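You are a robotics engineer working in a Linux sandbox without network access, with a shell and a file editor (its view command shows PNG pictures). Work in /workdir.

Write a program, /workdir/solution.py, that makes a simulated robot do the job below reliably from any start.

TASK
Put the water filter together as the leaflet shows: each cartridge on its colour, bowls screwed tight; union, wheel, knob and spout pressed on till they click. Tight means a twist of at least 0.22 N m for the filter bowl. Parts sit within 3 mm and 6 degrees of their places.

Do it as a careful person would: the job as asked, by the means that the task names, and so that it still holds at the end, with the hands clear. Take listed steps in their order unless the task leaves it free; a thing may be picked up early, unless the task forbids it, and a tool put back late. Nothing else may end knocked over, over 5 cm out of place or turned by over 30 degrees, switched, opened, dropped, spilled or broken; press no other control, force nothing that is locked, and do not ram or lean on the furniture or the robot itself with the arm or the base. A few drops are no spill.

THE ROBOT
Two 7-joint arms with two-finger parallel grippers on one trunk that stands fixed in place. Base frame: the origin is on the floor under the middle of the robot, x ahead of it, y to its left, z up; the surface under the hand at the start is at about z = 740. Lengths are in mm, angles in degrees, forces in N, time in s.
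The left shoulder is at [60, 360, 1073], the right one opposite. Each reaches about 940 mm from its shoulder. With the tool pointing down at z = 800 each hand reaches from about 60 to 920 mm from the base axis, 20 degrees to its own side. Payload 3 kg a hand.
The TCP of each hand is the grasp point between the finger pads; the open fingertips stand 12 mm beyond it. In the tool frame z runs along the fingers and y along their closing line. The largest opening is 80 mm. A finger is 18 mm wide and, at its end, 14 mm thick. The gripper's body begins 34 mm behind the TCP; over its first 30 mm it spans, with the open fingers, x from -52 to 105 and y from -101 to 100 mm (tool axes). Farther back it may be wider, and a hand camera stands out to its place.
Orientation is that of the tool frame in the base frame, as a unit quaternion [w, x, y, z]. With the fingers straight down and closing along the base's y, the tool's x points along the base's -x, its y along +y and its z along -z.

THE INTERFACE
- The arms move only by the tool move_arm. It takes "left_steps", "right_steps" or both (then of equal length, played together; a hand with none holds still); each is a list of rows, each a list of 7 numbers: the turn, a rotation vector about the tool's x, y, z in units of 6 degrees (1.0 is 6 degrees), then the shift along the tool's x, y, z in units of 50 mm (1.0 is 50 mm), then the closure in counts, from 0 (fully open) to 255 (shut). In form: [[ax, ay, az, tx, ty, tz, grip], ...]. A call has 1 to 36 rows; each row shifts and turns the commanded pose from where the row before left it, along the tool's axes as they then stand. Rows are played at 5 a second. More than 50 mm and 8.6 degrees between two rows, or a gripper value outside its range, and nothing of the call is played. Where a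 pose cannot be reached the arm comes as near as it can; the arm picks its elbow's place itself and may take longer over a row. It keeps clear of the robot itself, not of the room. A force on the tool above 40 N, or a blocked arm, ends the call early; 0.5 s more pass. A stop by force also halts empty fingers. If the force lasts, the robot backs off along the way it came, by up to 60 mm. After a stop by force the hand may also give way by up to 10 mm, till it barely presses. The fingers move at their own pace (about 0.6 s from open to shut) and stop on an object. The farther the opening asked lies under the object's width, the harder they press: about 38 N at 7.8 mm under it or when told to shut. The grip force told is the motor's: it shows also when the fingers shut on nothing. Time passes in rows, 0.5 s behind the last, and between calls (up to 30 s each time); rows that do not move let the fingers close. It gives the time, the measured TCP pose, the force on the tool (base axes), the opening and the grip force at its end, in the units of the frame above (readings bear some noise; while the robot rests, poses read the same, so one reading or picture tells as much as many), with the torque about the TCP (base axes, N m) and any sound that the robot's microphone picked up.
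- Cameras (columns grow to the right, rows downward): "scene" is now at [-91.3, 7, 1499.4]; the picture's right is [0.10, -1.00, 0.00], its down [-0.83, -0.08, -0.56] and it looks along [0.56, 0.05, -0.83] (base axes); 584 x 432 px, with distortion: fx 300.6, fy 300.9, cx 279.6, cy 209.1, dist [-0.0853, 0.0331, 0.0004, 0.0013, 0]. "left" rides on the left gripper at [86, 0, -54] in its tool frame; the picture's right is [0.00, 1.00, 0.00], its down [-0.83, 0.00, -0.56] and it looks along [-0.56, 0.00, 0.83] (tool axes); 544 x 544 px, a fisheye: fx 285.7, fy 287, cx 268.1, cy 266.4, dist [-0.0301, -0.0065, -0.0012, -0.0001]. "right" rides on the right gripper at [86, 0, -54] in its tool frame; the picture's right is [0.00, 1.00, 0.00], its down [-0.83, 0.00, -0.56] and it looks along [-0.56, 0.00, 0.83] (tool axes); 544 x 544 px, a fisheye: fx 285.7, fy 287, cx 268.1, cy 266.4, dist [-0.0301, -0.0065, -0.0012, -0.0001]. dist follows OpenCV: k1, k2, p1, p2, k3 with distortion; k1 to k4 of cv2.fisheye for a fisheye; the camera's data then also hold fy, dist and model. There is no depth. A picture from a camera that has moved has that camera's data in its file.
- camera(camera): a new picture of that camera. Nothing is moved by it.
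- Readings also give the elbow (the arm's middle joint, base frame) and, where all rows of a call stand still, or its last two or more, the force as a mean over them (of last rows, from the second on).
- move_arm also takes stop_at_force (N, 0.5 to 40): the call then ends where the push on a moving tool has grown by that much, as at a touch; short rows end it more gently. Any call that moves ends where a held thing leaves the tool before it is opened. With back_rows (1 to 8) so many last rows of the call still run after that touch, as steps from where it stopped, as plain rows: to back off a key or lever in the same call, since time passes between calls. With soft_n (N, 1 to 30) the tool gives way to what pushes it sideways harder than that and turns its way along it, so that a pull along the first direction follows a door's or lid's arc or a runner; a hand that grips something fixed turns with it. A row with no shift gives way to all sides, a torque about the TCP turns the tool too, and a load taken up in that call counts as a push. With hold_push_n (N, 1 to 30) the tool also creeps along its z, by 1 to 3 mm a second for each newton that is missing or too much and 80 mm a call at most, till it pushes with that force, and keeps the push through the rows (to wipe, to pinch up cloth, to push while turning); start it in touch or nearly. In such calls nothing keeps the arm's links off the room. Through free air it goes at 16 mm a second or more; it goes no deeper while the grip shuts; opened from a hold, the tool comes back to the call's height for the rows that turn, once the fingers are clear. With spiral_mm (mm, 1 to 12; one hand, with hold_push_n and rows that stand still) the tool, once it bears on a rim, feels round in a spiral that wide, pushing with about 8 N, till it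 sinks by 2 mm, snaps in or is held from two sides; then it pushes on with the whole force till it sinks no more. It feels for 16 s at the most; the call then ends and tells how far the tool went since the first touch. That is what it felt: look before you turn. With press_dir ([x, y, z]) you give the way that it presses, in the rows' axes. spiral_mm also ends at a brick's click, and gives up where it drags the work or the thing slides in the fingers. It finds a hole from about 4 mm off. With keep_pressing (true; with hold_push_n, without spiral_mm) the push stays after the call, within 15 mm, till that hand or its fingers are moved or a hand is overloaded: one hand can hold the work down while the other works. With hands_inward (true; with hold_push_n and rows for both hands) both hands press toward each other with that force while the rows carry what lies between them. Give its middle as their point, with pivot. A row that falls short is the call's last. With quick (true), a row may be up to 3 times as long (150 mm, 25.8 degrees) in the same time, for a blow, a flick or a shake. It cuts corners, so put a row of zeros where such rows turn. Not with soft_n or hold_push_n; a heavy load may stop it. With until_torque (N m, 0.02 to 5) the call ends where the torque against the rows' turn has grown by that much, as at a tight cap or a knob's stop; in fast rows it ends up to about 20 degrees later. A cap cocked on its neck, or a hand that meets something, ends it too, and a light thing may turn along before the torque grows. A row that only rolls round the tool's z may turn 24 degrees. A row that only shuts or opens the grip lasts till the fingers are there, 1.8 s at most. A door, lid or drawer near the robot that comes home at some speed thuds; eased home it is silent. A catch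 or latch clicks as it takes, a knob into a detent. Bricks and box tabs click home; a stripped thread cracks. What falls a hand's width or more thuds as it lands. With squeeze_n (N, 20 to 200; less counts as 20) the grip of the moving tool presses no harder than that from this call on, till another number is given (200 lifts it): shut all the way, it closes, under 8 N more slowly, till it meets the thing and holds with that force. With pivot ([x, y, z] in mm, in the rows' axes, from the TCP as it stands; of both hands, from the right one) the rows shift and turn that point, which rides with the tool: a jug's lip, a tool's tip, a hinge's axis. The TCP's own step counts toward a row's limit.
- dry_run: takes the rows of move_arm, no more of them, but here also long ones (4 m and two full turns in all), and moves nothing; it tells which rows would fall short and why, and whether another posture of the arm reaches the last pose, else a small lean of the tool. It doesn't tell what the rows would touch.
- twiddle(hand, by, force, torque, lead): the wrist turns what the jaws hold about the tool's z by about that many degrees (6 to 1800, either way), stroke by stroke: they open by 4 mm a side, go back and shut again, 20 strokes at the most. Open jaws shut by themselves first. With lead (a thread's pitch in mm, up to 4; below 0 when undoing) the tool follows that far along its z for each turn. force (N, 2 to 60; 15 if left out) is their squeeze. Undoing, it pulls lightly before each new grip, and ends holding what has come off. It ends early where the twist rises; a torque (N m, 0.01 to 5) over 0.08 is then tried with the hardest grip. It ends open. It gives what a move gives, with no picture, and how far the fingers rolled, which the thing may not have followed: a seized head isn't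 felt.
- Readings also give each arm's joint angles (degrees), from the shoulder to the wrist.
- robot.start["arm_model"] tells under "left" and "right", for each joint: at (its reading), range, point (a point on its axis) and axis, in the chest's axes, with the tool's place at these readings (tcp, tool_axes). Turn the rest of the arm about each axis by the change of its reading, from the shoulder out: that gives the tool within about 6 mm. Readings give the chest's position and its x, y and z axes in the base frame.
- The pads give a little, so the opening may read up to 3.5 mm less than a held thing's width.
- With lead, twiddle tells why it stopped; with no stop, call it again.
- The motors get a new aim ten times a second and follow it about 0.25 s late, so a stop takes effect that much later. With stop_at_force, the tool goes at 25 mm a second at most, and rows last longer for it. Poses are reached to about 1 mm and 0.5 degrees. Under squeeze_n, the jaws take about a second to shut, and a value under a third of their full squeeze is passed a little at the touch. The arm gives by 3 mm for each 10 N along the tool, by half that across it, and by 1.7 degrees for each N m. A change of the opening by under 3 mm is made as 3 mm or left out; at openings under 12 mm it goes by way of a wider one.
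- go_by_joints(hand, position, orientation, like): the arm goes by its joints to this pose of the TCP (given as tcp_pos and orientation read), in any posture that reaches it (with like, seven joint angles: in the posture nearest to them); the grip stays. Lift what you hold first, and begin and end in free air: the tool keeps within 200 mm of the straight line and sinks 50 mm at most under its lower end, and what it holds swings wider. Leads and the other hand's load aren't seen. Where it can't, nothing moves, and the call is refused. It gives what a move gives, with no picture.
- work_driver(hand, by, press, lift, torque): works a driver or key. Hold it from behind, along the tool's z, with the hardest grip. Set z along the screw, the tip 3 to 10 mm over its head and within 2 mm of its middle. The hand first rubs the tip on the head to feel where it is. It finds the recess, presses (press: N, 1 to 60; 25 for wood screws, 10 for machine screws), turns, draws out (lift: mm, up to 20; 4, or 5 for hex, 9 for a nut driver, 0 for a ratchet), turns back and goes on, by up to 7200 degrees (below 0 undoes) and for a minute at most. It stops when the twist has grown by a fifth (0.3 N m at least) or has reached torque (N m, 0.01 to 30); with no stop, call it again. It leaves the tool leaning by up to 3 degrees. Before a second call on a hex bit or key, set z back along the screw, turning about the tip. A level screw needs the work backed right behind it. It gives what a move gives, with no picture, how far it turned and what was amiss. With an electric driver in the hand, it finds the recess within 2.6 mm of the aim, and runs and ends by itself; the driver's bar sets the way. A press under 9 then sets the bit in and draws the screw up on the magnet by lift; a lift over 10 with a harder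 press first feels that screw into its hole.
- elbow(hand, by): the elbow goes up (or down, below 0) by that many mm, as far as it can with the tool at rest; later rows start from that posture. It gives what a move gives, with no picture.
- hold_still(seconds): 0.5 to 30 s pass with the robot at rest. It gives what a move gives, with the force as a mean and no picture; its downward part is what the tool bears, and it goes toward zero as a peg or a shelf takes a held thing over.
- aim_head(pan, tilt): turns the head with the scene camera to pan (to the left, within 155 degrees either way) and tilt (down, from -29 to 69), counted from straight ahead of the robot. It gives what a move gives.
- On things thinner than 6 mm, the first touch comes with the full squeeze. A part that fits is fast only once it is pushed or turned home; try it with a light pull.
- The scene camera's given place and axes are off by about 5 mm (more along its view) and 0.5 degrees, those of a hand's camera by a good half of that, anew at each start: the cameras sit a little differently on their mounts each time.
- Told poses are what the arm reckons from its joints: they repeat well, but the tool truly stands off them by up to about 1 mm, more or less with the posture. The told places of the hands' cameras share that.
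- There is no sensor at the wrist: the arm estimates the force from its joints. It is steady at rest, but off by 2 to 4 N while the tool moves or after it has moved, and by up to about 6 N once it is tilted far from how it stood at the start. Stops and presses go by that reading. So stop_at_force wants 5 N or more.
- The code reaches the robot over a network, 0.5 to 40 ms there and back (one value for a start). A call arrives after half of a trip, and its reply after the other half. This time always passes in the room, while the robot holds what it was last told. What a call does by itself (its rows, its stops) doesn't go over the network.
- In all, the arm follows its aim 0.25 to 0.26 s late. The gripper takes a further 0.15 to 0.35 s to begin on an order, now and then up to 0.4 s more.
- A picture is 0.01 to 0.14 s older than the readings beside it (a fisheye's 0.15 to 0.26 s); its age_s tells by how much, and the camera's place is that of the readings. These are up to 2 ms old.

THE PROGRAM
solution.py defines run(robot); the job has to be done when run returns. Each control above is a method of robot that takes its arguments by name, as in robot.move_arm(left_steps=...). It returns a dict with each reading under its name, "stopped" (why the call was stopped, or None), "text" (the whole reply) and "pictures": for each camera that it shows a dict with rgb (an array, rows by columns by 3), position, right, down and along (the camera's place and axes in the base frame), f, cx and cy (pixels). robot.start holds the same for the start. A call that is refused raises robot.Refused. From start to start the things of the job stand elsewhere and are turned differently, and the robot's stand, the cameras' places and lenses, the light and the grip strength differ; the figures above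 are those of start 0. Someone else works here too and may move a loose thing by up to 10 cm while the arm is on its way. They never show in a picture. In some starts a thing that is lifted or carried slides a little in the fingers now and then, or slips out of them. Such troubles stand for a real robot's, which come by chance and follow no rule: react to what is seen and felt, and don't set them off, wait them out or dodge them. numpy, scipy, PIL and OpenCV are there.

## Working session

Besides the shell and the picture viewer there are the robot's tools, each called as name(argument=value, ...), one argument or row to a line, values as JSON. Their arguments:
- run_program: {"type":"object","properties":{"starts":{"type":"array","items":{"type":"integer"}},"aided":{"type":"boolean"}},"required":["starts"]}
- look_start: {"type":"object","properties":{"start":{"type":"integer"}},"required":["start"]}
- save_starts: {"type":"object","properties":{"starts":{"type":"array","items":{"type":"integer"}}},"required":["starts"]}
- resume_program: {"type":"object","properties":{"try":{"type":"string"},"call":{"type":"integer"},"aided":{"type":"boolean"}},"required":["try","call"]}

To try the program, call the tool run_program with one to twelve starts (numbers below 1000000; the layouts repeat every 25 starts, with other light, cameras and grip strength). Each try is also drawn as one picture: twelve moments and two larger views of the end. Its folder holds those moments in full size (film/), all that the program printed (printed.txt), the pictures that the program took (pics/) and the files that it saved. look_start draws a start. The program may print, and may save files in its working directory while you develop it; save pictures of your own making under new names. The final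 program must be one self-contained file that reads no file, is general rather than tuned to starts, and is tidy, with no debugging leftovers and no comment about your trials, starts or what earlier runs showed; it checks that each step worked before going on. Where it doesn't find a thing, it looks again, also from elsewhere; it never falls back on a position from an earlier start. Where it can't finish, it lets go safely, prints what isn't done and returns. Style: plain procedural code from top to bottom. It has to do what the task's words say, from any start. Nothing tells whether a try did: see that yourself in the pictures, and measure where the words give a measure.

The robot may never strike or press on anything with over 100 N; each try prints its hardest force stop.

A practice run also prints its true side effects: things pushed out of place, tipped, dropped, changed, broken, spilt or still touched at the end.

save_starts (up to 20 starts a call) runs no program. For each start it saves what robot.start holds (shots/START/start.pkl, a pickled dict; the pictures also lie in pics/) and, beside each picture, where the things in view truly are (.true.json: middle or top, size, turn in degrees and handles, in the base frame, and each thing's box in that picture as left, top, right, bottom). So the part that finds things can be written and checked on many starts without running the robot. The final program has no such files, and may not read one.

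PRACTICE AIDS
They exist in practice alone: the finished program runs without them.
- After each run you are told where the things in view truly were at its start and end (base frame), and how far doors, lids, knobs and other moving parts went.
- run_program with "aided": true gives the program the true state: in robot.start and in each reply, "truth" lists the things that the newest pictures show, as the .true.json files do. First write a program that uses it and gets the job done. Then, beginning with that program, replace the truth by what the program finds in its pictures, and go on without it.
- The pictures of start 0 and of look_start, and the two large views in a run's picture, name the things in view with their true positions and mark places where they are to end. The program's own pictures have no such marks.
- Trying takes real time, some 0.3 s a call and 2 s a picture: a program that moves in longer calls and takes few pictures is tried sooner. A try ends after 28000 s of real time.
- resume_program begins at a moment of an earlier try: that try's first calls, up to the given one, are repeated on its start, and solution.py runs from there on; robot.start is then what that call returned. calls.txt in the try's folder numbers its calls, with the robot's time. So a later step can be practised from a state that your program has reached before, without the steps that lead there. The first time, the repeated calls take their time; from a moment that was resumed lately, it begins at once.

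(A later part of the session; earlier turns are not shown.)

```bash
cd /workdir; cat src/40_camera.py src/45_find.py
```

```text
# ---------------------------------------------------------------------------
# Pictures, and fitting a shape to the edges in them.
# ---------------------------------------------------------------------------

def lens_radius(view, angle):
    k, s = view["dist"], angle * angle
    return angle * (1 + s * (k[0] + s * (k[1] + s * (k[2] + s * k[3]))))


def project(view, points):
    x, y, z = np.moveaxis(apply(inverse(view["pose"]), points), -1, 0)
    radius = np.hypot(x, y) + 1e-9
    scale = lens_radius(view, np.minimum(np.arctan2(radius, z), 1.5)) / radius
    return np.stack([x * scale * view["f"] + view["cx"], y * scale * view["fy"] + view["cy"]], -1)


def rays_through(view, pixels):
    flat = (pixels - [view["cx"], view["cy"]]) / [view["f"], view["fy"]]
    angles = np.linspace(0, 1.5, 200)
    angle = np.interp(np.linalg.norm(flat, axis=1), lens_radius(view, angles), angles)
    return np.column_stack([unit(flat) * np.sin(angle)[:, None], np.cos(angle)]) @ view["pose"][:3, :3].T


def lookup(image, pixels):
    """The image's values at (column, row) places, interpolated; zero outside it. Bytes count from 0 to 1."""
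    flat = np.asarray(pixels, np.float32).reshape(-1, 2)
    padded = np.zeros((len(flat) // 1024 + 1, 1024, 2), np.float32)
    padded.reshape(-1, 2)[:len(flat)] = flat
    values = cv2.remap(image, padded, None, cv2.INTER_LINEAR) / np.float32(255 if image.dtype == np.uint8 else 1)
    return values.reshape(-1, *image.shape[2:])[:len(flat)].reshape(*np.shape(pixels)[:-1], *image.shape[2:])


def make_view(picture, tool, width):
    """A hand camera's picture with its pose, the part that shows the room, and its edges.

    The edges are directions as doubled angles, with a length that saturates at 1."""
    axes = Rotation.from_matrix(np.column_stack([picture["right"], picture["down"], picture["along"]])).as_matrix()
    view = {**picture, "told": pose_of(picture["position"], axes)}
    view["pose"] = view["told"]
    view["gripper"] = ({"faces": np.zeros((0, 11)), "boxes": hand_boxes(width)[:7], "middle": np.zeros(3), "radius": 1e4}, tool)
    height, breadth = picture["rgb"].shape[:2]
    pixels = grid(np.arange(1.5, height, 4), np.arange(1.5, breadth, 4))[..., ::-1]
    hidden = np.isfinite(cast_all([view["gripper"]], view["told"][:3, 3], rays_through(view, pixels.reshape(-1, 2)))[0])
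    within = np.linalg.norm(pixels - [view["cx"], view["cy"]], axis=2) < view["f"]
    within[[0, -1]] = within[:, [0, -1]] = False
    for name, mask in (("within", within), ("clear", within & ~ndimage.binary_dilation(hidden.reshape(within.shape), iterations=3))):
        view[name] = cv2.resize(np.uint8(255 * mask), (breadth, height), interpolation=cv2.INTER_NEAREST)
    image = cv2.GaussianBlur(picture["rgb"].astype(np.float32), (0, 0), 1.0)
    gx, gy = (cv2.Scharr(image, -1, dx, 1 - dx) / 32 for dx in (1, 0))
    xx, xy, yy = (gx * gx).sum(2), (gx * gy).sum(2), (gy * gy).sum(2)
    view["image"], view["faint"] = image, 2.0 + 0.025 * image.mean(2)
    view["edges"] = np.dstack([xx - yy, 2 * xy]) / (xx + yy + 2 * view["faint"] ** 2)[..., None]
    return view


def seen_edges(shape, pose, view, others):
    """Those edge points of a shape that nothing hides in a view: place, pixel and the pixel's normal."""
    eye = view["pose"][:3, 3]
    points, tangents = outline(shape, apply(inverse(pose), eye))
    points, tangents = apply(pose, points), tangents @ pose[:3, :3].T
    pixels = project(view, points)
    along = project(view, points + 0.1 * tangents) - pixels
    normals = unit(along)[:, ::-1] * [1, -1]
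    reach = np.linalg.norm(points - eye, axis=1)
    shown = (lookup(view["within"], pixels) > 0.99) & (np.linalg.norm(along, axis=1) * reach > 0.03 * view["f"])
    sideways = unit(np.cross(tangents, points - eye)) * 0.15
    free = [cast_all([(shape, pose), view["gripper"], *others], eye, unit(points + side * sideways - eye))[0] > reach - 1.5 for side in (-1, 1)]
    shown &= free[0] | free[1]
    return points[shown], pixels[shown], normals[shown]


def pixel_motion(view, points, about, freedom):
    """How far the points' pixels move for one unit of each freedom (rows of shift and turn)."""
    moves = freedom[:, None, :3] + np.cross(np.radians(freedom[:, None, 3:]), points - about)
    return (project(view, points + 0.01 * moves) - project(view, points)) * 100


def nearest_edges(view, pixels, normals, reach):
    """How far along each normal the picture's edge lies, and how clear it is (0 to 1)."""
    steps = np.arange(-reach - 2, reach + 2.01, 0.5)
    across, along = pixels[:, None] + steps[:, None] * normals[:, None], normals[:, None, ::-1] * [1, -1]
    profile = sum(lookup(view["image"], across + k * along) for k in (-1.3, 0, 1.3)) / 3
    steps, strength = steps[2:-2], np.linalg.norm(profile[:, 4:] - profile[:, :-4], axis=2) / 2
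    left, middle, right = strength[:, :-2], strength[:, 1:-1], strength[:, 2:]
    clearness = middle ** 2 / (middle ** 2 + 2 * lookup(view["faint"], pixels)[:, None] ** 2)
    rating = np.where((middle >= left) & (middle > right), clearness * np.exp(-0.5 * (steps[1:-1] / reach * 1.5) ** 2), 0)
    pick = np.arange(len(pixels)), rating.argmax(1)
    between = 0.25 * (left - right)[pick] / np.minimum((left - 2 * middle + right)[pick], -1e-6)
    found = rating[pick] > 0
    return np.where(found, steps[1:-1][pick[1]] + between, 0), np.where(found, clearness[pick], 0)


def search_pose(shape, pose, views, freedom, others):
    """Tries many poses within about two units of each freedom and keeps the one that lies best on edges."""
    about, groups = apply(pose, shape["middle"]), []
    for view in views:
        points, pixels, normals = seen_edges(shape, pose, view, others)
        keep = RANDOM.permutation(len(points))[:max(60, 300 // len(views))]
        doubled = np.column_stack([normals[:, 0] ** 2 - normals[:, 1] ** 2, 2 * normals[:, 0] * normals[:, 1]])
        groups.append((view["edges"], pixels[keep], doubled[keep], pixel_motion(view, points[keep], about, freedom)))
    total = sum(len(group[1]) for group in groups) + 1e-9
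    best = np.zeros((1, len(freedom)))
    for spread, count in ((1.0, 1000), (0.4, 500), (0.2, 400), (0.08, 300)):
        tries = np.vstack([best, best[RANDOM.integers(len(best), size=count)] + RANDOM.normal(0, spread, (count, len(freedom)))])
        score = sum((lookup(edges, pixels + np.tensordot(tries, motion, 1)) * doubled).sum((1, 2))
                    for edges, pixels, doubled, motion in groups) / total - 0.004 * (tries ** 2).sum(1)
        best = tries[np.argsort(-score)[:int(16 * spread) + 3]]
    return nudged(pose, best[0] @ freedom, about)


def refine_pose(shape, pose, views, freedom, others=()):
    """Draws the shape's edges onto the nearest ones in the pictures; gives the pose and the share that matched."""
    gone, matched = np.zeros(len(freedom)), 0.0
    for reach in (2.5, 2.0, 1.5, 1.5):
        about, rows = apply(pose, shape["middle"]), []
        for view in views:
            points, pixels, normals = seen_edges(shape, pose, view, others)
            if len(points):
                motion = (pixel_motion(view, points, about, freedom) * normals).sum(2).T
                rows.append(np.column_stack([motion, *nearest_edges(view, pixels, normals, reach)]))
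        if sum(map(len, rows)) < 12:
            return pose, 0.0
        rows = np.vstack(rows)
        motion, gap, clearness, step = rows[:, :-2], rows[:, -2], rows[:, -1], np.zeros(len(freedom))
        for _ in range(5):
            weight = clearness / (1 + ((gap - motion @ step) / (0.4 * reach)) ** 2) ** 2
            step = np.linalg.solve((motion.T * weight) @ motion + 2 * np.eye(len(step)), (motion.T * weight) @ gap - 2 * gone)
        gone += step
        pose = nudged(pose, step @ freedom, about)
        matched = np.mean(clearness * (np.abs(gap - motion @ step) < 1.0))
    return pose, matched


def fit_pose(shape, pose, views, freedom, others=()):
    return refine_pose(shape, search_pose(shape, pose, views, freedom, others), views, freedom, others)


def freedoms(shift=(0, 0, 0), tilt=(0, 0, 0), axes=np.eye(3)):
    """Rows of shift and turn along the given axes, each as large as the doubt in that direction."""
    rows = [[*(size * axis), 0, 0, 0] for size, axis in zip(shift, axes.T) if size]
    return np.array(rows + [[0, 0, 0, *(size * axis)] for size, axis in zip(tilt, axes.T) if size])


def calibrate(views, base):
    """How a camera truly sits on its hand, and where the base stands, from several views of the base."""
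    shape, doubt = SHAPES["base"], np.array([2.5, 2.5, 4, 0.3, 0.3, 0.3, 20, 20, 0.7, 0.1, 0.1, 3])
    alone = [fit_pose(shape, base, [view], freedoms((3, 3, 3), (0.5, 0.5, 1)))[0] for view in views]

    def placed(x):
        mount = pose_of(x[:3], turn(x[3:6]))
        return mount, nudged(base, x[6:], base[:3, 3]), [{**view, "pose": view["told"] @ mount} for view in views]

    def misfit(x, sightings):
        _, pose, moved = placed(x)
        gaps = [((project(view, apply(pose, points)) - pixels) * normals).sum(1)
                for view, (points, pixels, normals) in zip(moved, sightings)]
        return np.concatenate([np.arcsinh(3 * np.concatenate(gaps)) / 3, x / doubt])

    x = np.zeros(12)
    for reach in (0, 2.5, 1.5, 1.5):
        _, pose, moved = placed(x)
        sightings = []
        for view, own in zip(moved if reach else views, [pose] * len(views) if reach else alone):
            points, pixels, normals = seen_edges(shape, own, view, ())
            gap, clearness = nearest_edges(view, pixels, normals, max(reach, 1.5))
            sightings.append((apply(inverse(own), points), pixels + gap[:, None] * normals, normals * clearness[:, None]))
        x = least_squares(misfit, x, args=(sightings,)).x
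    return placed(x)[:2]


# ---------------------------------------------------------------------------
# Finding things: by their paint first, then by their edges.
# ---------------------------------------------------------------------------

# From log colours: green to red, warm to cool, dark to bright. A tint is counted from the table's wood and has a spread.
TINT_AXES = np.float32([(1, -1.55, 0.55), (0, -1, 1), (1 / 3, 1 / 3, 1 / 3)])
TINTS = {
    "white": (0.0, 0.19, 0.2, 0.04, 0.06, 0.4),
    "red": (0.82, 0.03, -0.7, 0.25, 0.13, 0.7),
    "green": (-0.85, -0.23, -0.5, 0.25, 0.14, 0.7),
    "blue": (-0.18, 0.70, -0.7, 0.17, 0.18, 0.7),
    "orange": (0.07, -0.63, -0.7, 0.11, 0.18, 0.7),
    "cream": (-0.10, -0.09, -0.2, 0.04, 0.10, 0.55),
    "black": (-0.12, 0.10, -1.4, 0.15, 0.13, 0.3),
    "grey": (-0.015, 0.25, -0.35, 0.035, 0.05, 0.35),
    "metal": (-0.02, 0.17, -0.3, 0.07, 0.07, 0.55),
    "mat": (-0.235, 0.09, -0.25, 0.04, 0.06, 0.45),
    "wood": (0.0, -0.02, -0.1, 0.02, 0.08, 0.4),
}
WOOD_BY_WHITE = (-0.015, -0.23, 0.06)
TURNED = {"base": 3, "leaflet": 2, "union": 8, "spout": 4}
REST_TILTS = {"leaflet": (-60,), "disc": (0, 37, 180), "bowl": (90, 0), "strainer": (0, 90), "union": (0, 20, 45, 90),
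              "spout": (0, 90), "wheel": (0, 20, 90), "knob": (0, 20, 90), **{paint: (0, 90) for paint in CARTRIDGES}}
REST_HEIGHTS = {"base": (TABLE,), "leaflet": (TABLE,), "seal": (TRAY_TOP + 8, TRAY_TOP, TABLE)}
SHINY = ("spout", "strainer")
CONVINCING, DOUBTFUL = 0.4, 0.25
PITCH = 2.0
FLOOR_PLAN = grid(np.arange(0, 1200, PITCH), np.arange(-900, 1000, PITCH), [TABLE])[:, :, 0]


def cells_of(points):
    index = np.round((points[..., :2] - FLOOR_PLAN[0, 0, :2]) / PITCH).astype(int)
    return index[..., 0].clip(0, FLOOR_PLAN.shape[0] - 1), index[..., 1].clip(0, FLOOR_PLAN.shape[1] - 1)


def add_paints(view):
    """Adds, for each paint, how sure each pixel is to be of it and not of the table or a tray."""
    logs = np.log(cv2.GaussianBlur(view["rgb"].astype(np.float32), (0, 0), 0.8) + 4)
    tint = logs @ TINT_AXES.T
    palm = project(view, apply(view["gripper"][1], grid([20], np.arange(-30, 31, 5), [-42, -46, -50]).reshape(-1, 3)))
    table = project(view, FLOOR_PLAN[::3, ::3].reshape(-1, 3))
    sample, wood = lookup(tint, table[lookup(view["clear"], table) > 0.99]), lookup(tint, palm).mean(0) + WOOD_BY_WHITE
    for spread in (0.03, 0.02, 0.02, 0.02):
        weight = np.exp(-0.5 * (((sample - wood) / [spread, 0.06, 0.4]) ** 2).sum(1))
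        wood = (weight @ sample + 20 * wood) / (weight.sum() + 20)
    tint -= np.float32(wood)
    thin_dark = cv2.morphologyEx(tint[..., 2], cv2.MORPH_BLACKHAT, np.ones((9, 9), np.uint8))
    tint[..., 2] = np.maximum(tint[..., 2] - np.maximum(thin_dark - 0.15, 0), -1.4)
    like = {name: np.exp(-0.5 * (((tint - np.float32(t[:3])) / np.float32(t[3:])) ** 2).sum(2)) for name, t in TINTS.items()}
    ground = {"wood": 2 * like["wood"], "mat": 2 * like["mat"]}
    sure = {name: value / (value + sum(v for key, v in ground.items() if key != name) + 0.05) for name, value in like.items()}
    smooth = cv2.GaussianBlur(logs[..., 1], (0, 0), 1.5)
    steps = 4.5 * sum(slope ** 2 for slope in np.gradient(smooth))
    sparkle = cv2.GaussianBlur((cv2.GaussianBlur(logs[..., 1] ** 2, (0, 0), 1.5) - smooth ** 2 - steps).clip(0), (0, 0), 1)
    sure["metal"] = np.maximum(sure["metal"], sparkle / (sparkle + 0.005))
    view["paints"] = {PAINT[name]: np.uint8(255 * value) for name, value in sure.items()}


def bodies(things):
    return [(SHAPES[thing["kind"]], thing["pose"]) for thing in things]


def among(thing, things):
    return any(thing is other for other in things)


def middle_of(thing):
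    return apply(thing["pose"], SHAPES[thing["kind"]]["middle"])


def hull_in(view, points):
    return cv2.convexHull(project(view, points).round().astype(np.int32))


def uncovered(view, things, table):
    """The part of a picture that lies over the table and shows neither the gripper nor one of these things."""
    mask = cv2.fillConvexPoly(np.zeros_like(view["clear"]), hull_in(view, table + 12 * unit(table.mean(0) - table)), 1) * view["clear"]
    for shape, pose in bodies(things):
        hull = hull_in(view, apply(pose, shape["skin"][:, :3]))
        cv2.polylines(cv2.fillConvexPoly(mask, hull, 0), [hull], True, 0, 3)
    return mask


def paint_volume(views, masks, paints, points):
    """For each paint, how much of it the pictures show in line with each point."""
    totals, weights = {paint: 0 for paint in paints}, 0.3 / 400 ** 2
    for view, mask in zip(views, masks):
        pixels = project(view, points)
        weight = lookup(mask, pixels) / ((points - view["pose"][:3, 3]) ** 2).sum(-1).astype(np.float32)
        weights = weights + weight
        for paint in paints:
            totals[paint] = totals[paint] + weight * lookup(view["paints"][paint], pixels)
    return {paint: (total / weights) ** 2 for paint, total in totals.items()}


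def rest_poses(kind, step):
    """The ways in which a thing may rest, each with its middle over the origin."""
    shape, poses = SHAPES[kind], []
    for tilt in REST_TILTS.get(kind, (0,)):
        level = tilt % 180 == 0
        count = 1 if level and kind not in TURNED else int(np.clip(3 * shape["radius"] / step, 12, 72))
        yaws = range(-45, 46, 3) if kind == "leaflet" else np.arange(count) * 360 / count
        spins = [0] if level else {"union": range(0, 360, 45), "spout": (0, 180)}.get(kind, [0])
        for yaw, spin in itertools.product(yaws, spins):
            rotation = turn(Z * yaw) @ turn(Y * tilt) @ turn(Z * spin)
            lowest = (shape["skin"][:, :3] @ rotation[2]).min()
            poses += [pose_of([*-(rotation @ shape["middle"])[:2], height - lowest], rotation)
                      for height in REST_HEIGHTS.get(kind, (TABLE, TRAY_TOP))]
    return poses


def template(shape, gap):
    """Points on a shape that should show their paint, and points a gap beside it that should not."""
    skin, inside = RANDOM.permutation(shape["skin"][shape["skin"][:, 6] != PAINT["glass"]]), []
    paints, counts = np.unique(skin[:, 6], return_counts=True)
    for paint, share in zip(paints, counts ** 0.5 / (counts ** 0.5).sum()):
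        own = skin[skin[:, 6] == paint][:int(80 * share) + 1]
        inside += [[*(point[:3] - point[3:6]), paint, share / len(own)] for point in own]
    beside = skin[skin[:, 6] == paints[counts.argmax()]]
    beside[:, :3] += gap * beside[:, 3:6]
    return np.array(inside), beside[cKDTree(skin[:, :3]).query(beside[:, :3])[0] > 0.85 * gap]


def paint_scores(kind, views, masks, centre, reach, step):
    """Rest poses, a grid of places, and how well the paint agrees with each pose at each place."""
    shape, poses = SHAPES[kind], rest_poses(kind, step)
    gap, bias = 6 + shape["radius"] / 12, 1.0 if kind in SHINY else 0.7
    inside, beside = template(shape, gap)
    rim = int((1.1 * shape["radius"] + 6) / step) + 2
    top = max(apply(pose, beside[:, :3])[:, 2].max() for pose in poses)
    xs, ys = (middle + step * np.arange(-(half // step) - rim, half // step + rim + 1) for middle, half in zip(centre, reach))
    volume = paint_volume(views, masks, set(inside[:, 3]), np.moveaxis(grid(xs, ys, np.arange(TABLE, top + step, step)), 2, 0))
    places = grid(xs[rim:-rim], ys[rim:-rim])
    scores = np.zeros((len(poses), *places.shape[:2]), np.float32)
    for score, pose in zip(scores, poses):
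        footprint = cKDTree(apply(pose, shape["skin"][:, :3])[:, :2])
        level = beside[footprint.query(apply(pose, beside[:, :3])[:, :2], distance_upper_bound=gap)[0] > 0.45 * gap][:50]
        marks = np.vstack([inside, np.column_stack([level[:, :3], level[:, 6], np.full(len(level), -bias / len(level))])])
        cells = np.round((apply(pose, marks[:, :3]) - TABLE * Z) / step + [rim, rim, 0]).astype(int).clip(0)
        for (i, j, k), (paint, weight) in zip(cells, marks[:, 3:]):
            score += np.float32(weight) * volume[paint][k, i:i + score.shape[0], j:j + score.shape[1]]
    return poses, places, scores


def shown_share(view, points, others):
    """The share of some points that a picture shows, and that other things don't hide."""
    eye, shown = view["pose"][:3, 3], lookup(view["clear"], project(view, points)) > 0.5
    if shown.any():
        shown &= cast_all(others, eye, unit(points - eye))[0] > np.linalg.norm(points - eye, axis=1) - 1
    return shown.mean()


def skin_sample(thing):
    skin = SHAPES[thing["kind"]]["skin"]
    return apply(thing["pose"], skin[::len(skin) // 40 + 1, :3])


def best_views(views, thing, count, others=()):
    """Near views that show a thing well, from different sides."""
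    points, toward = skin_sample(thing), np.array([view["pose"][:3, 3] for view in views]) - middle_of(thing)
    worth = np.array([shown_share(view, points, ()) for view in views]) ** 2 / np.linalg.norm(toward, axis=1)
    for rank, k in enumerate(np.argsort(-worth)):
        worth[k] *= 0.1 + shown_share(views[k], points, others) if rank < 2 * count else 0.1
    chosen = []
    while len(chosen) < count and worth.max() > 0:
        chosen.append(worth.argmax())
        worth *= np.minimum(1, 0.5 + angle_between(toward, toward[chosen[-1]]) / 60)
        worth[chosen] = 0
    return [views[k] for k in chosen]


def paint_match(shape, pose, views, others):
    """The share of a shape's visible skin that shows its paint."""
    skin = RANDOM.permutation(shape["skin"][shape["skin"][:, 6] != PAINT["glass"]])[:300]
    points, normals, found = apply(pose, skin[:, :3]), skin[:, 3:6] @ pose[:3, :3].T, []
    for view in views:
        eye = view["pose"][:3, 3]
        rays, pixels = unit(points - eye), project(view, points)
        shown = ((rays * normals).sum(1) < -0.35) & (lookup(view["within"], pixels) > 0.99)
        shown &= cast_all([(shape, pose), view["gripper"], *others], eye, rays)[0] > np.linalg.norm(points - eye, axis=1) - 2
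        found += [lookup(view["paints"][paint], pixels[shown & (skin[:, 6] == paint)]) for paint in set(skin[shown, 6])]
    return np.concatenate(found).mean() if found else 0.0


def doubts(kind, pose, scale=1.0):
    """The ways in which a resting thing may be off a guessed pose."""
    radius, spin = SHAPES[kind]["radius"], TURNED.get(kind, 0)
    if kind in ("base", "leaflet"):
        return scale * freedoms((radius / 40, radius / 40, 0.5), (0, 0, spin))
    tilt = min(7, 150 / radius) / (3 if abs(pose[2, 2]) > 0.99 else 1)
    return scale * np.vstack([freedoms((2, 2, 1)), freedoms(tilt=(tilt, tilt, spin), axes=pose[:3, :3]).reshape(-1, 6)])


def settle(thing, views, things, scale=1.0):
    """The thing drawn onto the edges in the pictures, with a rating from 0 to 1 of how well they show it."""
    kind, shape = thing["kind"], SHAPES[thing["kind"]]
    others = [(SHAPES[other["kind"]], thing["pose"] @ other["seat"] if kind == "base" and "seat" in other else other["pose"])
              for other in things if other is not thing]
    views = best_views(views, thing, 4, others)
    if not views:
        return {**thing, "rating": 0.0}
    pose, matched = fit_pose(shape, thing["pose"], views, doubts(kind, thing["pose"], scale), others)
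    painted = paint_match(shape, pose, views, others)
    return {**thing, "pose": pose, "rating": matched * painted ** 0.5, "matched": matched, "painted": painted}


def tilt_of(pose):
    return angle_between(pose[:3, 2], Z)


def merit(thing):
    """A thing's rating, less where its pose is an odd one to rest in."""
    lowest = apply(thing["pose"], SHAPES[thing["kind"]]["skin"][:, :3])[:, 2].min()
    hovering = np.abs(lowest - REST_HEIGHTS.get(thing["kind"], (TABLE, TRAY_TOP))).min()
    askew = abs((tilt_of(thing["pose"]) + 45) % 90 - 45)
    return thing["rating"] * (1 - 0.04 * np.clip(hovering - 1.5, 0, 5) - 0.01 * np.clip(askew - 2, 0, 8))


def identify(kind, views, masks, things, place, step):
    """The best rated pose of a thing that lies at about this place."""
    poses, places, scores = paint_scores(kind, views, masks, place, (4 * step, 4 * step), step)
    radius, guesses, tilts = SHAPES[kind]["radius"], [], []
    for k in np.argsort(-scores.max((1, 2))):
        pose = shifted(poses[k], [*places.reshape(-1, 2)[scores[k].argmax()], 0])
        ends = apply(pose, np.diag([radius * (kind in TURNED), 0, radius]))
        if all(np.abs(ends - other).max() > 6 for _, other in guesses) and tilts.count(round(tilt_of(pose))) < 2 + (kind in TURNED):
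            guesses.append((pose, ends))
            tilts.append(round(tilt_of(pose)))
    best = max((settle({"kind": kind, "pose": pose}, views, things) for pose, _ in guesses), key=merit)
    for scale in (2.5, 2.5, 1) if best["rating"] > 0.15 else ():
        best = max(best, settle(best, views, things, scale), key=merit)
    return best


def search(kind, views, things, table, likely, count=1):
    """The most credible things of a kind apart from those known, given a plan of how likely each place is."""
    radius, area = SHAPES[kind]["radius"], FLOOR_PLAN[likely > 0][:, :2]
    masks, step = [uncovered(view, things if kind != "base" else [], table) for view in views], max(5, radius // 22)
    _, places, scores = paint_scores(kind, views, masks, (area.max(0) + area.min(0)) / 2, np.ptp(area, axis=0) / 2, step)
    solid = [thing for thing in things if kind != "base" and thing["kind"] not in ("holder", "pedestal")]
    likely = likely * np.where(height_map(solid) > 0, 0.5, 1)
    best = scores.max(0) * likely[cells_of(places)] ** 2
    peaks = np.argwhere((best == ndimage.maximum_filter(best, 5)) & (best > max(0.3 * best.max(), 0.01)))
    found = []
    for rank, peak in enumerate(sorted(map(tuple, peaks), key=lambda peak: -best[peak])[:20]):
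        thing = identify(kind, views, masks, things, places[peak], step / 2)
        shown = [shown_share(view, skin_sample(thing), bodies(solid)) for view in best_views(views, thing, 4, bodies(solid))]
        thing["credit"] = thing["rating"] * likely[cells_of(middle_of(thing))] * min(1, 0.2 + sum(shown) / 4)
        rivals = [other for other in found if np.linalg.norm(middle_of(thing) - middle_of(other)) < 0.7 * radius]
        if all(thing["credit"] > other["credit"] for other in rivals):
            found = [other for other in found if not among(other, rivals)] + [thing]
        if rank >= count + 1 and sum(other["credit"] > CONVINCING for other in found) >= count:
            break
    found.sort(key=lambda thing: -thing["credit"])
    note(kind, [check(DEBUG["cell"], t) + f" c{t['credit']:.2f}" for t in found[:count + 1]])  #DEBUG
    return [thing for thing in found[:count] if thing["credit"] > 0.8 * DOUBTFUL]


def ground_paints(views, things, table):
    """How much wood and how much tray the pictures show all over the floor plan."""
    masks = [uncovered(view, things, table) for view in views]
    return [paint_volume(views, masks, [PAINT[paint]], FLOOR_PLAN + (height - TABLE) * Z)[PAINT[paint]]
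            for paint, height in (("wood", TABLE), ("mat", TRAY_TOP))]


def find_trays(mat):
    """The poses of the trays, from a plan of their paint."""
    patches, _ = ndimage.label(ndimage.binary_opening(mat > 0.3, iterations=2))
    sizes, trays = np.bincount(patches.ravel()), []
    for patch in np.flatnonzero(sizes * PITCH ** 2 > 0.4 * TRAY[0] * TRAY[1])[1:]:
        middle, (length, breadth), angle = cv2.minAreaRect(FLOOR_PLAN[patches == patch][:, :2].astype(np.float32))
        trays.append(pose_of([*middle, TRAY_TOP], turn(Z * (angle + 90 * (length < breadth)))))
    return trays


def find_fixtures(views, things, trays):
    """The pedestals and holders, which one of the trays bears."""
    fits = []
    for tray, yaw in itertools.product(trays, (0, 180)):
        guess = tray @ pose_of(rotation=turn(Z * yaw))
        fits.append(fit_pose(SHAPES["fixtures"], guess, best_views(views, {"kind": "fixtures", "pose": guess}, 5),
                             freedoms((2, 2, 0), (0, 0, 0.6)), bodies(things)))
    rack = max(fits, key=lambda fit: fit[1])[0] if fits else None
    return [{"kind": kind, "pose": rack @ pose_of([x, y, 0])} for kind, x, y in FIXTURES if fits]


def find_table(views):
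    """Points along the table's edge."""
    points = grid(np.arange(50, 1300, 8), np.arange(-1200, 1200, 8), [TABLE])[:, :, 0]
    volume = paint_volume(views, [view["clear"] for view in views], [PAINT["wood"], PAINT["mat"]], points)
    top = sum(volume.values())
    patches, _ = ndimage.label(ndimage.binary_opening(ndimage.uniform_filter(top, 3) > 0.15, iterations=4))
    inner = (patches > 0) & (np.bincount(patches.ravel())[patches] > 1000) & ndimage.binary_opening(top > 0.3, iterations=2)
    corners = cv2.convexHull(points[inner][:, :2].astype(np.float32))[:, 0]
    edge = np.linspace(corners, np.roll(corners, 1, 0), 30).reshape(-1, 2)
    return np.column_stack([edge, np.full(len(edge), TABLE)])
```

```bash
cd /workdir; cat src/50_arm.py src/55_room.py src/60_look.py
```

```text
# ---------------------------------------------------------------------------
# The arms: what they reach, and plain moves.
# ---------------------------------------------------------------------------

SIDE = {"left": 1, "right": -1}
EASY_ROLL = -45.0


def tool_pose(place, yaw=0.0, tilt=0.0):
    """Fingers down, the camera behind them as seen along the yaw; a positive tilt points them back under it."""
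    return pose_of(place, turn(Z * yaw) @ turn(Y * tilt) @ DOWN)


def lean_and_yaw(rotation):
    lean = turn_onto(-Z, rotation[:, 2])
    return turn_vector(lean), heading(lean.T @ rotation[:, 1]) - 90


def arm_chain(model, angles):
    """Joint axes, joint points and the tool's axes and place, for many sets of joint angles at once."""
    rotation, origin = np.tile(np.eye(3), (len(angles), 1, 1)), np.tile(model["chest"], (len(angles), 1))
    axes, points = [], []
    for axis, point, change in zip(model["axis"], model["point"], (angles - model["at"]).T):
        axes.append(rotation @ axis)
        points.append(origin + rotation @ point)
        rotation = turn(axes[-1] * change[:, None]) @ rotation
        origin = points[-1] - rotation @ point
    return np.stack(axes, 1), np.stack(points, 1), rotation @ model["tool_axes"].T, origin + rotation @ model["tcp"]


def postures(model, poses):
    """For each tool pose: joint angles with the elbow up, their strain (infinite out of reach) and the joints' places."""
    poses, side = np.asarray(poses), model["side"]
    offset = poses[:, :3, 3] - 200 * poses[:, :3, 2] - model["shoulder"]
    bearing = heading(offset.T)
    yaw = heading((poses[:, :2, 1] - poses[:, :2, 2] * (poses[:, 2, 1] / (poses[:, 2, 2] - 1))[:, None]).T) - 90
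    angles = np.tile([0.0, 20, 0, 110, 0, 50, 0], (len(poses), 1))
    angles[:, 0], angles[:, 6] = -side * bearing, EASY_ROLL + wrap(side * (yaw - bearing) - EASY_ROLL)
    low, high = model["range"].T
    for _ in range(30):
        axes, points, rotation, place = arm_chain(model, angles)
        error = np.hstack([(poses[:, :3, 3] - place) / 6, turn_vector(poses[:, :3, :3] @ rotation.transpose(0, 2, 1))])
        jacobian = np.dstack([np.cross(axes, place[:, None] - points) * np.radians(1 / 6), axes]).transpose(0, 2, 1)
        ease = 0.5 * (np.maximum(low + 15 - angles, 0) - np.maximum(angles - high + 15, 0)) - angles * [0, 0, 0.2, 0, 0, 0, 0]
        wanted = error - np.einsum("nij,nj->ni", jacobian, ease)
        solved = np.linalg.solve(jacobian @ jacobian.transpose(0, 2, 1) + 1e-4 * np.eye(6), wanted[..., None])[..., 0]
        step = ease + np.einsum("nij,ni->nj", jacobian, solved)
        angles = np.clip(angles + step / np.maximum(1, np.abs(step).max(1, keepdims=True) / 15), low + 2, high - 2)
    room = np.minimum(angles - low, high - angles)
    strain = (np.maximum(1 - room / [30, 25, 30, 25, 50, 35, 55], 0) ** 2).sum(1) * 4 + (angles[:, 2] / 45) ** 2
    return angles, np.where(np.abs(error).max(1) < 0.3, strain, np.inf), points


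def command(cell, name, **arguments):
    reply = getattr(cell["robot"], name)(**arguments)
    cell["reading"].update(reply)
    cell["clicks"] += "snap" in str(reply.get("heard"))
    DEBUG["calls"] = DEBUG.get("calls", 0) + 1  #DEBUG
    if reply.get("heard") or (reply["stopped"] and "changed by as much" not in reply["stopped"]): note("   !", name, reply.get("heard"), reply["stopped"])  #DEBUG
    return reply


def tool_of(cell, hand):
    w, x, y, z = cell["reading"][hand + "_orientation"]
    return pose_of(cell["reading"][hand + "_tcp_pos"], Rotation.from_quat([x, y, z, w]).as_matrix())


def line(start, end, pace=40.0):
    """The poses of a straight move, at most `pace` mm apart."""
    twist, shift = turn_vector(end[:3, :3] @ start[:3, :3].T), end[:3, 3] - start[:3, 3]
    count = int(max(np.linalg.norm(shift) / pace, np.linalg.norm(twist) / 8)) + 1
    return [pose_of(start[:3, 3] + shift * share, turn(twist * share) @ start[:3, :3]) for share in np.arange(1, count + 1) / count]


def sweep(model, start, roll, end):
    """The poses of a move round the shoulder; the wrist turns from its roll the way that keeps it off its stops."""
    ends = []
    for pose in (start, end):
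        offset = pose[:3, 3] - model["shoulder"]
        lean, yaw = lean_and_yaw(pose[:3, :3])
        ends.append(np.array([np.hypot(*offset[:2]), heading(offset), offset[2], yaw, *lean]))
    change = ends[1] - ends[0]
    unwound = model["side"] * (postures(model, [end])[0][0, 6] - roll) + change[1]
    change[3] = unwound + wrap(change[3] - unwound)
    length = np.linalg.norm([change[0], np.radians(change[1]) * max(ends[0][0], ends[1][0]), change[2]])
    count = int(max(length / 42, (abs(change[3]) + np.linalg.norm(change[4:])) / 8)) + 1
    return [pose_of(model["shoulder"] + turn(Z * bearing) @ [radius, 0, height], turn(lean) @ turn(Z * yaw) @ DOWN)
            for radius, bearing, height, yaw, *lean in ends[0] + np.outer(np.arange(1, count + 1) / count, change)]


def in_reach(cell, hand, path):
    """The path, with the tool leaning back toward the shoulder wherever it would not reach otherwise."""
    model, load, leans, eased = cell["arms"][hand], cell["held"][hand], (0, 1.5, 3, 5, 8, 12, 17), []
    for pose in path:
        if np.linalg.norm(apply(pose, [0, 0, -200]) - model["shoulder"]) > 770:
            pivot = (pose @ load["grasp"] if load else pose)[:3, 3]
            axis = unit(np.cross(pose[:3, 3] - model["shoulder"], Z))
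            options = [nudged(pose, np.r_[0, 0, 0, lean * axis], pivot) for lean in leans]
            pose = options[np.isfinite(postures(model, options)[1]).argmax()]
        eased += line(eased[-1] if eased else tool_of(cell, hand), pose, 48)
    return eased


def rows_along(cell, hand, path):
    closure = float(np.clip(255 * (1 - cell["opening"][hand] / 80), 0, 255))
    steps = [inverse(a) @ b for a, b in zip([tool_of(cell, hand), *path], path)]
    return [[*(turn_vector(step[:3, :3]) / 6).tolist(), *(step[:3, 3] / 50).tolist(), closure] for step in steps]


def follow(cell, hand, path, rest=0, **options):
    """Plays a path of tool poses, and rests at its end for some rows; gives the last reply."""
    path = list(path) + [path[-1]] * rest
    calls = -(-len(path) // 36)
    for part in np.array_split(np.array(path), calls):
        reply = command(cell, "move_arm", **{hand + "_steps": rows_along(cell, hand, list(part))}, **options)
        if reply["stopped"]:
            break
    return reply


def arm_models(start):
    models = {}
    for hand, side in SIDE.items():
        model = {key: np.array(value, float) for key, value in start["arm_model"][hand].items()}
        chest = np.array(start["chest position"], float)
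        models[hand] = {**model, "side": side, "chest": chest, "shoulder": chest + model["point"][0]}
    return models


# ---------------------------------------------------------------------------
# The room as a map of heights, and moves that keep above it.
# ---------------------------------------------------------------------------

MARGINS = PITCH * np.arange(9)
HEADROOM = 20.0
PARKING = {"left": tool_pose([320, 680, 1130], 10), "right": tool_pose([380, -560, 1130], -10)}


def height_map(things):
    heights = np.zeros(FLOOR_PLAN.shape[:2], np.float32)
    for shape, pose in bodies(things):
        points = apply(pose, shape["skin"][:, :3])
        np.maximum.at(heights, cells_of(points), points[:, 2])
    return cv2.morphologyEx(heights, cv2.MORPH_CLOSE, np.ones((5, 5), np.uint8))


def relief_of(cell, apart=()):
    """The heights of the room without some things, once for each margin kept round what stands on the ground."""
    levels = [np.maximum(height_map(thing for thing in cell["things"] if not among(thing, apart)), cell["clutter"])]
    for k in range(1, len(MARGINS)):
        levels.append(cv2.dilate(levels[-1], cv2.getStructuringElement((cv2.MORPH_RECT, cv2.MORPH_CROSS)[k % 2], (3, 3))) + PITCH / 2)
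    return np.maximum(np.array(levels), cell["ground"])


def swept_boxes(shut, opened):
    """The hand's boxes, with the fingers all through their way between two openings."""
    return [(np.minimum(a[0], b[0]), np.maximum(a[1], b[1]), a[2]) for a, b in zip(hand_boxes(shut), hand_boxes(opened))]


@functools.cache
def hand_skin(shut, opened):
    """Points on the fingers, and points on the rest of the hand."""
    boxes = swept_boxes(shut, opened)
    return [make_shape([], part)["skin"][:, :3] for part in (boxes[:6], boxes[6:])]


def clearances(relief, poses, points, sunk):
    """For each tool pose, sunk a little, the margin that these points of the hand keep; below 0 where they meet the room."""
    found = []
    for pose in poses:
        placed = apply(pose, points) - sunk * Z
        rows, columns = cells_of(placed)
        near = relief[-1][rows, columns] > placed[:, 2]
        found.append((relief[:, rows[near], columns[near]] <= placed[near, 2]).all(1).sum())
    return PITCH * (np.array(found) - 1)


def at_least(pose, height):
    return shifted(pose, Z * max(0, height - pose[2, 3]))


def safe_height(cell, hand, poses):
    """The height of the TCP at which the hand and its load pass over everything at these poses."""
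    load = cell["held"][hand]
    points = hand_skin(cell["opening"][hand], max(cell["opening"][hand], round(cell["reading"][hand + "_width"])))
    points = np.vstack(points + ([apply(load["grasp"], SHAPES[load["kind"]]["skin"][:, :3])] if load else []))
    heights = relief_of(cell)[-1]
    placed = [apply(pose, points) for pose in poses]
    return HEADROOM + max(pose[2, 3] + (heights[cells_of(own)] - own[:, 2]).max() for pose, own in zip(poses, placed))


def travel(cell, hand, goal, rest=0):
    """Up as far as needed, across, and straight down to the goal; the other hand makes room first."""
    other = "left" if hand == "right" else "right"
    if goal is not PARKING[hand] and np.linalg.norm(tool_of(cell, other)[:3, 3] - PARKING[other][:3, 3]) > 30:
        travel(cell, other, PARKING[other])
    model, start, roll = cell["arms"][hand], tool_of(cell, hand), cell["reading"][hand + "_joint angles"][6]
    height = safe_height(cell, hand, [start, *sweep(model, start, roll, goal)])
    up, over = at_least(start, height), at_least(goal, height)
    path = line(start, up) + sweep(model, up, roll, over) + line(over, goal)
    if abs(cell["reading"][hand + "_joint angles"][2]) > 30:
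        command(cell, "elbow", hand=hand, by=150)
    return follow(cell, hand, in_reach(cell, hand, path), rest)


# ---------------------------------------------------------------------------
# Looking round the table.
# ---------------------------------------------------------------------------

CAMERA = (86, 0, -54)
UNCALIBRATED = np.eye(4)


def take_view(cell, hand):
    picture = command(cell, "camera", camera=hand)["pictures"][hand]
    view = make_view(picture, tool_of(cell, hand), cell["reading"][hand + "_width"])
    view["hand"], view["pose"] = hand, view["told"] @ cell["mounts"][hand]
    add_paints(view)
    return view


def view_from(cell, hand, pose):
    """A picture from this tool pose, or from as far above it as the room demands."""
    travel(cell, hand, at_least(pose, safe_height(cell, hand, [pose])), rest=4)
    return take_view(cell, hand)


def place_base(cell, pose):
    """Takes note of where the base stands, with all that is fitted to it."""
    for thing in cell["things"]:
        if "seat" in thing:
            thing["pose"] = pose @ thing["seat"]


def calibrate_hand(cell, hand):
    base = cell["base"]["pose"]
    bearing = heading(base[:3, 3] - cell["arms"][hand]["shoulder"])
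    views = [view_from(cell, hand, tool_pose([*base[:2, 3], TABLE + 168], bearing + SIDE[hand] * roll, tilt))
             for roll, tilt in ((60, 0), (-10, 0), (-45, 25), (-45, -25), (-80, 0), (-150, 0))]
    cell["mounts"][hand], pose = calibrate(views, base)
    place_base(cell, pose_of(pose[:3, 3], turn(Z * heading(pose[:3, 0]))))


def distance_to(area):
    return ndimage.distance_transform_edt(~area) * PITCH


def area_of(corners):
    hull = cv2.convexHull(np.column_stack(cells_of(corners)[::-1]).astype(np.int32))
    return cv2.fillConvexPoly(np.zeros(FLOOR_PLAN.shape[:2], np.uint8), hull, 1) > 0


def find_parts(cell, views, table, earlier):
    """Finds the trays and the loose parts, which are likeliest near them or near their last places, and maps the rest."""
    wood, mat = ground_paints(views, cell["things"], table)
    trays, on_table, on_tray = find_trays(mat), area_of(table), np.zeros(wood.shape, bool)
    for tray in trays:
        on_tray |= area_of(apply(tray, grid([-1, 1], [-1, 1], [0]).reshape(-1, 3) * [*TRAY, 0] / 2))
    likely = np.clip(1.6 - distance_to(on_tray | (height_map([cell["base"], *earlier]) > 0)) / 200, 0.5, 1) * (distance_to(~on_table) > 12)
    likely[distance_to(height_map([cell["base"]]) > 0) > 700] = 0
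    wanted = [step["kind"] for step in STEPS[len(cell["fitted"]):]]
    for kind in ("bowl", "orange", "union", "cream", "black", "seal", "wheel", "knob", "disc", "spout", "strainer"):
        if kind == "spout":
            cell["things"] += find_fixtures(views, cell["things"], trays)
        if kind in wanted:
            cell["things"] += search(kind, views, cell["things"], table, likely, wanted.count(kind))
    known = distance_to(on_tray | (height_map(cell["things"]) > 0)) < 25
    strange = ndimage.binary_opening(on_table & ~known & (ndimage.uniform_filter(wood, 3) < 0.2), iterations=5)
    cell.update(ground=np.float32(np.where(on_tray, TRAY_TOP, TABLE)), clutter=np.float32(strange * (TABLE + 65)),
                bare=on_table & ~on_tray & ~strange)


def survey(cell):
    """Looks over the whole table and finds the base, the leaflet and the parts that aren't fitted yet."""
    earlier = [thing for thing in cell["things"] if thing["kind"] in GRIPS]
    cell.update(things=[], clutter=np.float32(0), ground=np.float32(TABLE + 270))
    aside = RANDOM.uniform(-25, 25, 2) * min(cell["surveys"], 1)
    cell["surveys"] += 1
    views = [view_from(cell, hand, tool_pose([x + aside[0], SIDE[hand] * y + aside[1], TABLE + 320], 0, tilt))
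             for hand in ("right", "left") for x, y, tilt in ((430, 440, 25), (690, 440, 12), (690, 110, 12), (440, 110, 25))]
    table = find_table(views)
    middle = area_of(table) & (np.abs(FLOOR_PLAN[..., 1]) < 400)
    for base in search("base", views, cell["fitted"], table, middle):
        cell["base"].update(base)
        cell["things"] = [cell["base"], *cell["fitted"]]
        place_base(cell, base["pose"])
        cell["things"] += search("leaflet", views, cell["things"], table, middle & (FLOOR_PLAN[..., 0] > base["pose"][0, 3]))
    if not any(thing["kind"] == "leaflet" for thing in cell["things"]):
        return False
    cell["ground"], y = np.float32(TABLE + 130), cell["base"]["pose"][1, 3]
    for hand in ("left", "right"):
        if cell["mounts"][hand] is UNCALIBRATED:
            calibrate_hand(cell, hand)
        stops = np.linspace(max(330, table[:, 0].min() + 40), table[:, 0].min() + 350, 3) + aside[0]
        views += [view_from(cell, hand, tool_pose([ahead, y + SIDE[hand] * out, TABLE + 190], 0, np.interp(ahead, [400, 750], [25, 5])))
                  for out, order in ((210, -1), (360, 1), (510, -1)) for ahead in stops[::order]]
    for view in views:
        view["pose"] = view["told"] @ cell["mounts"][view["hand"]]
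    find_parts(cell, views, find_table(views), earlier)
    return True


def close_poses(cell, hand, thing):
    """Two tool poses from which the hand's camera sees a thing well, from different sides."""
    shape, middle = SHAPES[thing["kind"]], middle_of(thing)
    ways = np.array(list(itertools.product(range(0, 360, 30), (0, 20), (0, 40, 90, 140))))
    poses = np.array([tool_pose(middle, yaw, tilt) @ pose_of([0, 0, -45 - 0.7 * shape["radius"] - back]) for yaw, tilt, back in ways])
    room = clearances(relief_of(cell), poses, np.vstack(hand_skin(80, 80)), HEADROOM)
    costs = np.where(room < MARGINS[-2], np.inf, postures(cell["arms"][hand], poses)[1] + ways[:, 2] / 30 + ways[:, 1] / 40)
    points, others = skin_sample(thing), bodies(other for other in cell["things"] if other is not thing)
    for k in np.flatnonzero(costs < costs.min() + 8):
        eye = apply(poses[k], CAMERA)
        costs[k] += 8 * np.mean(cast_all(others, eye, unit(points - eye))[0] < np.linalg.norm(points - eye, axis=1) - 3)
    first = costs.argmin()
    second = (costs + ((np.abs(wrap(ways[:, 0] - ways[first, 0])) - 100) / 30) ** 2).argmin()
    return poses[[first, second]]


def inspect(cell, hand, thing):
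    """Takes a close look at a thing and corrects its pose; gives the pictures, or none where it isn't there."""
    cell["opening"][hand] = 80
    views = [view_from(cell, hand, pose) for pose in close_poses(cell, hand, thing)]
    others = [other for other in cell["things"] if other is not thing]
    masks = [view["clear"] for view in views]
    found = max(settle(thing, views, others), identify(thing["kind"], views, masks, others, middle_of(thing), 2.5), key=merit)
    note("inspect", hand, thing["kind"], check(cell, found))  #DEBUG
    snap(views, [found], "inspect")  #DEBUG
    if found["rating"] < DOUBTFUL:
        return []
    thing.update(found)
    return views
```

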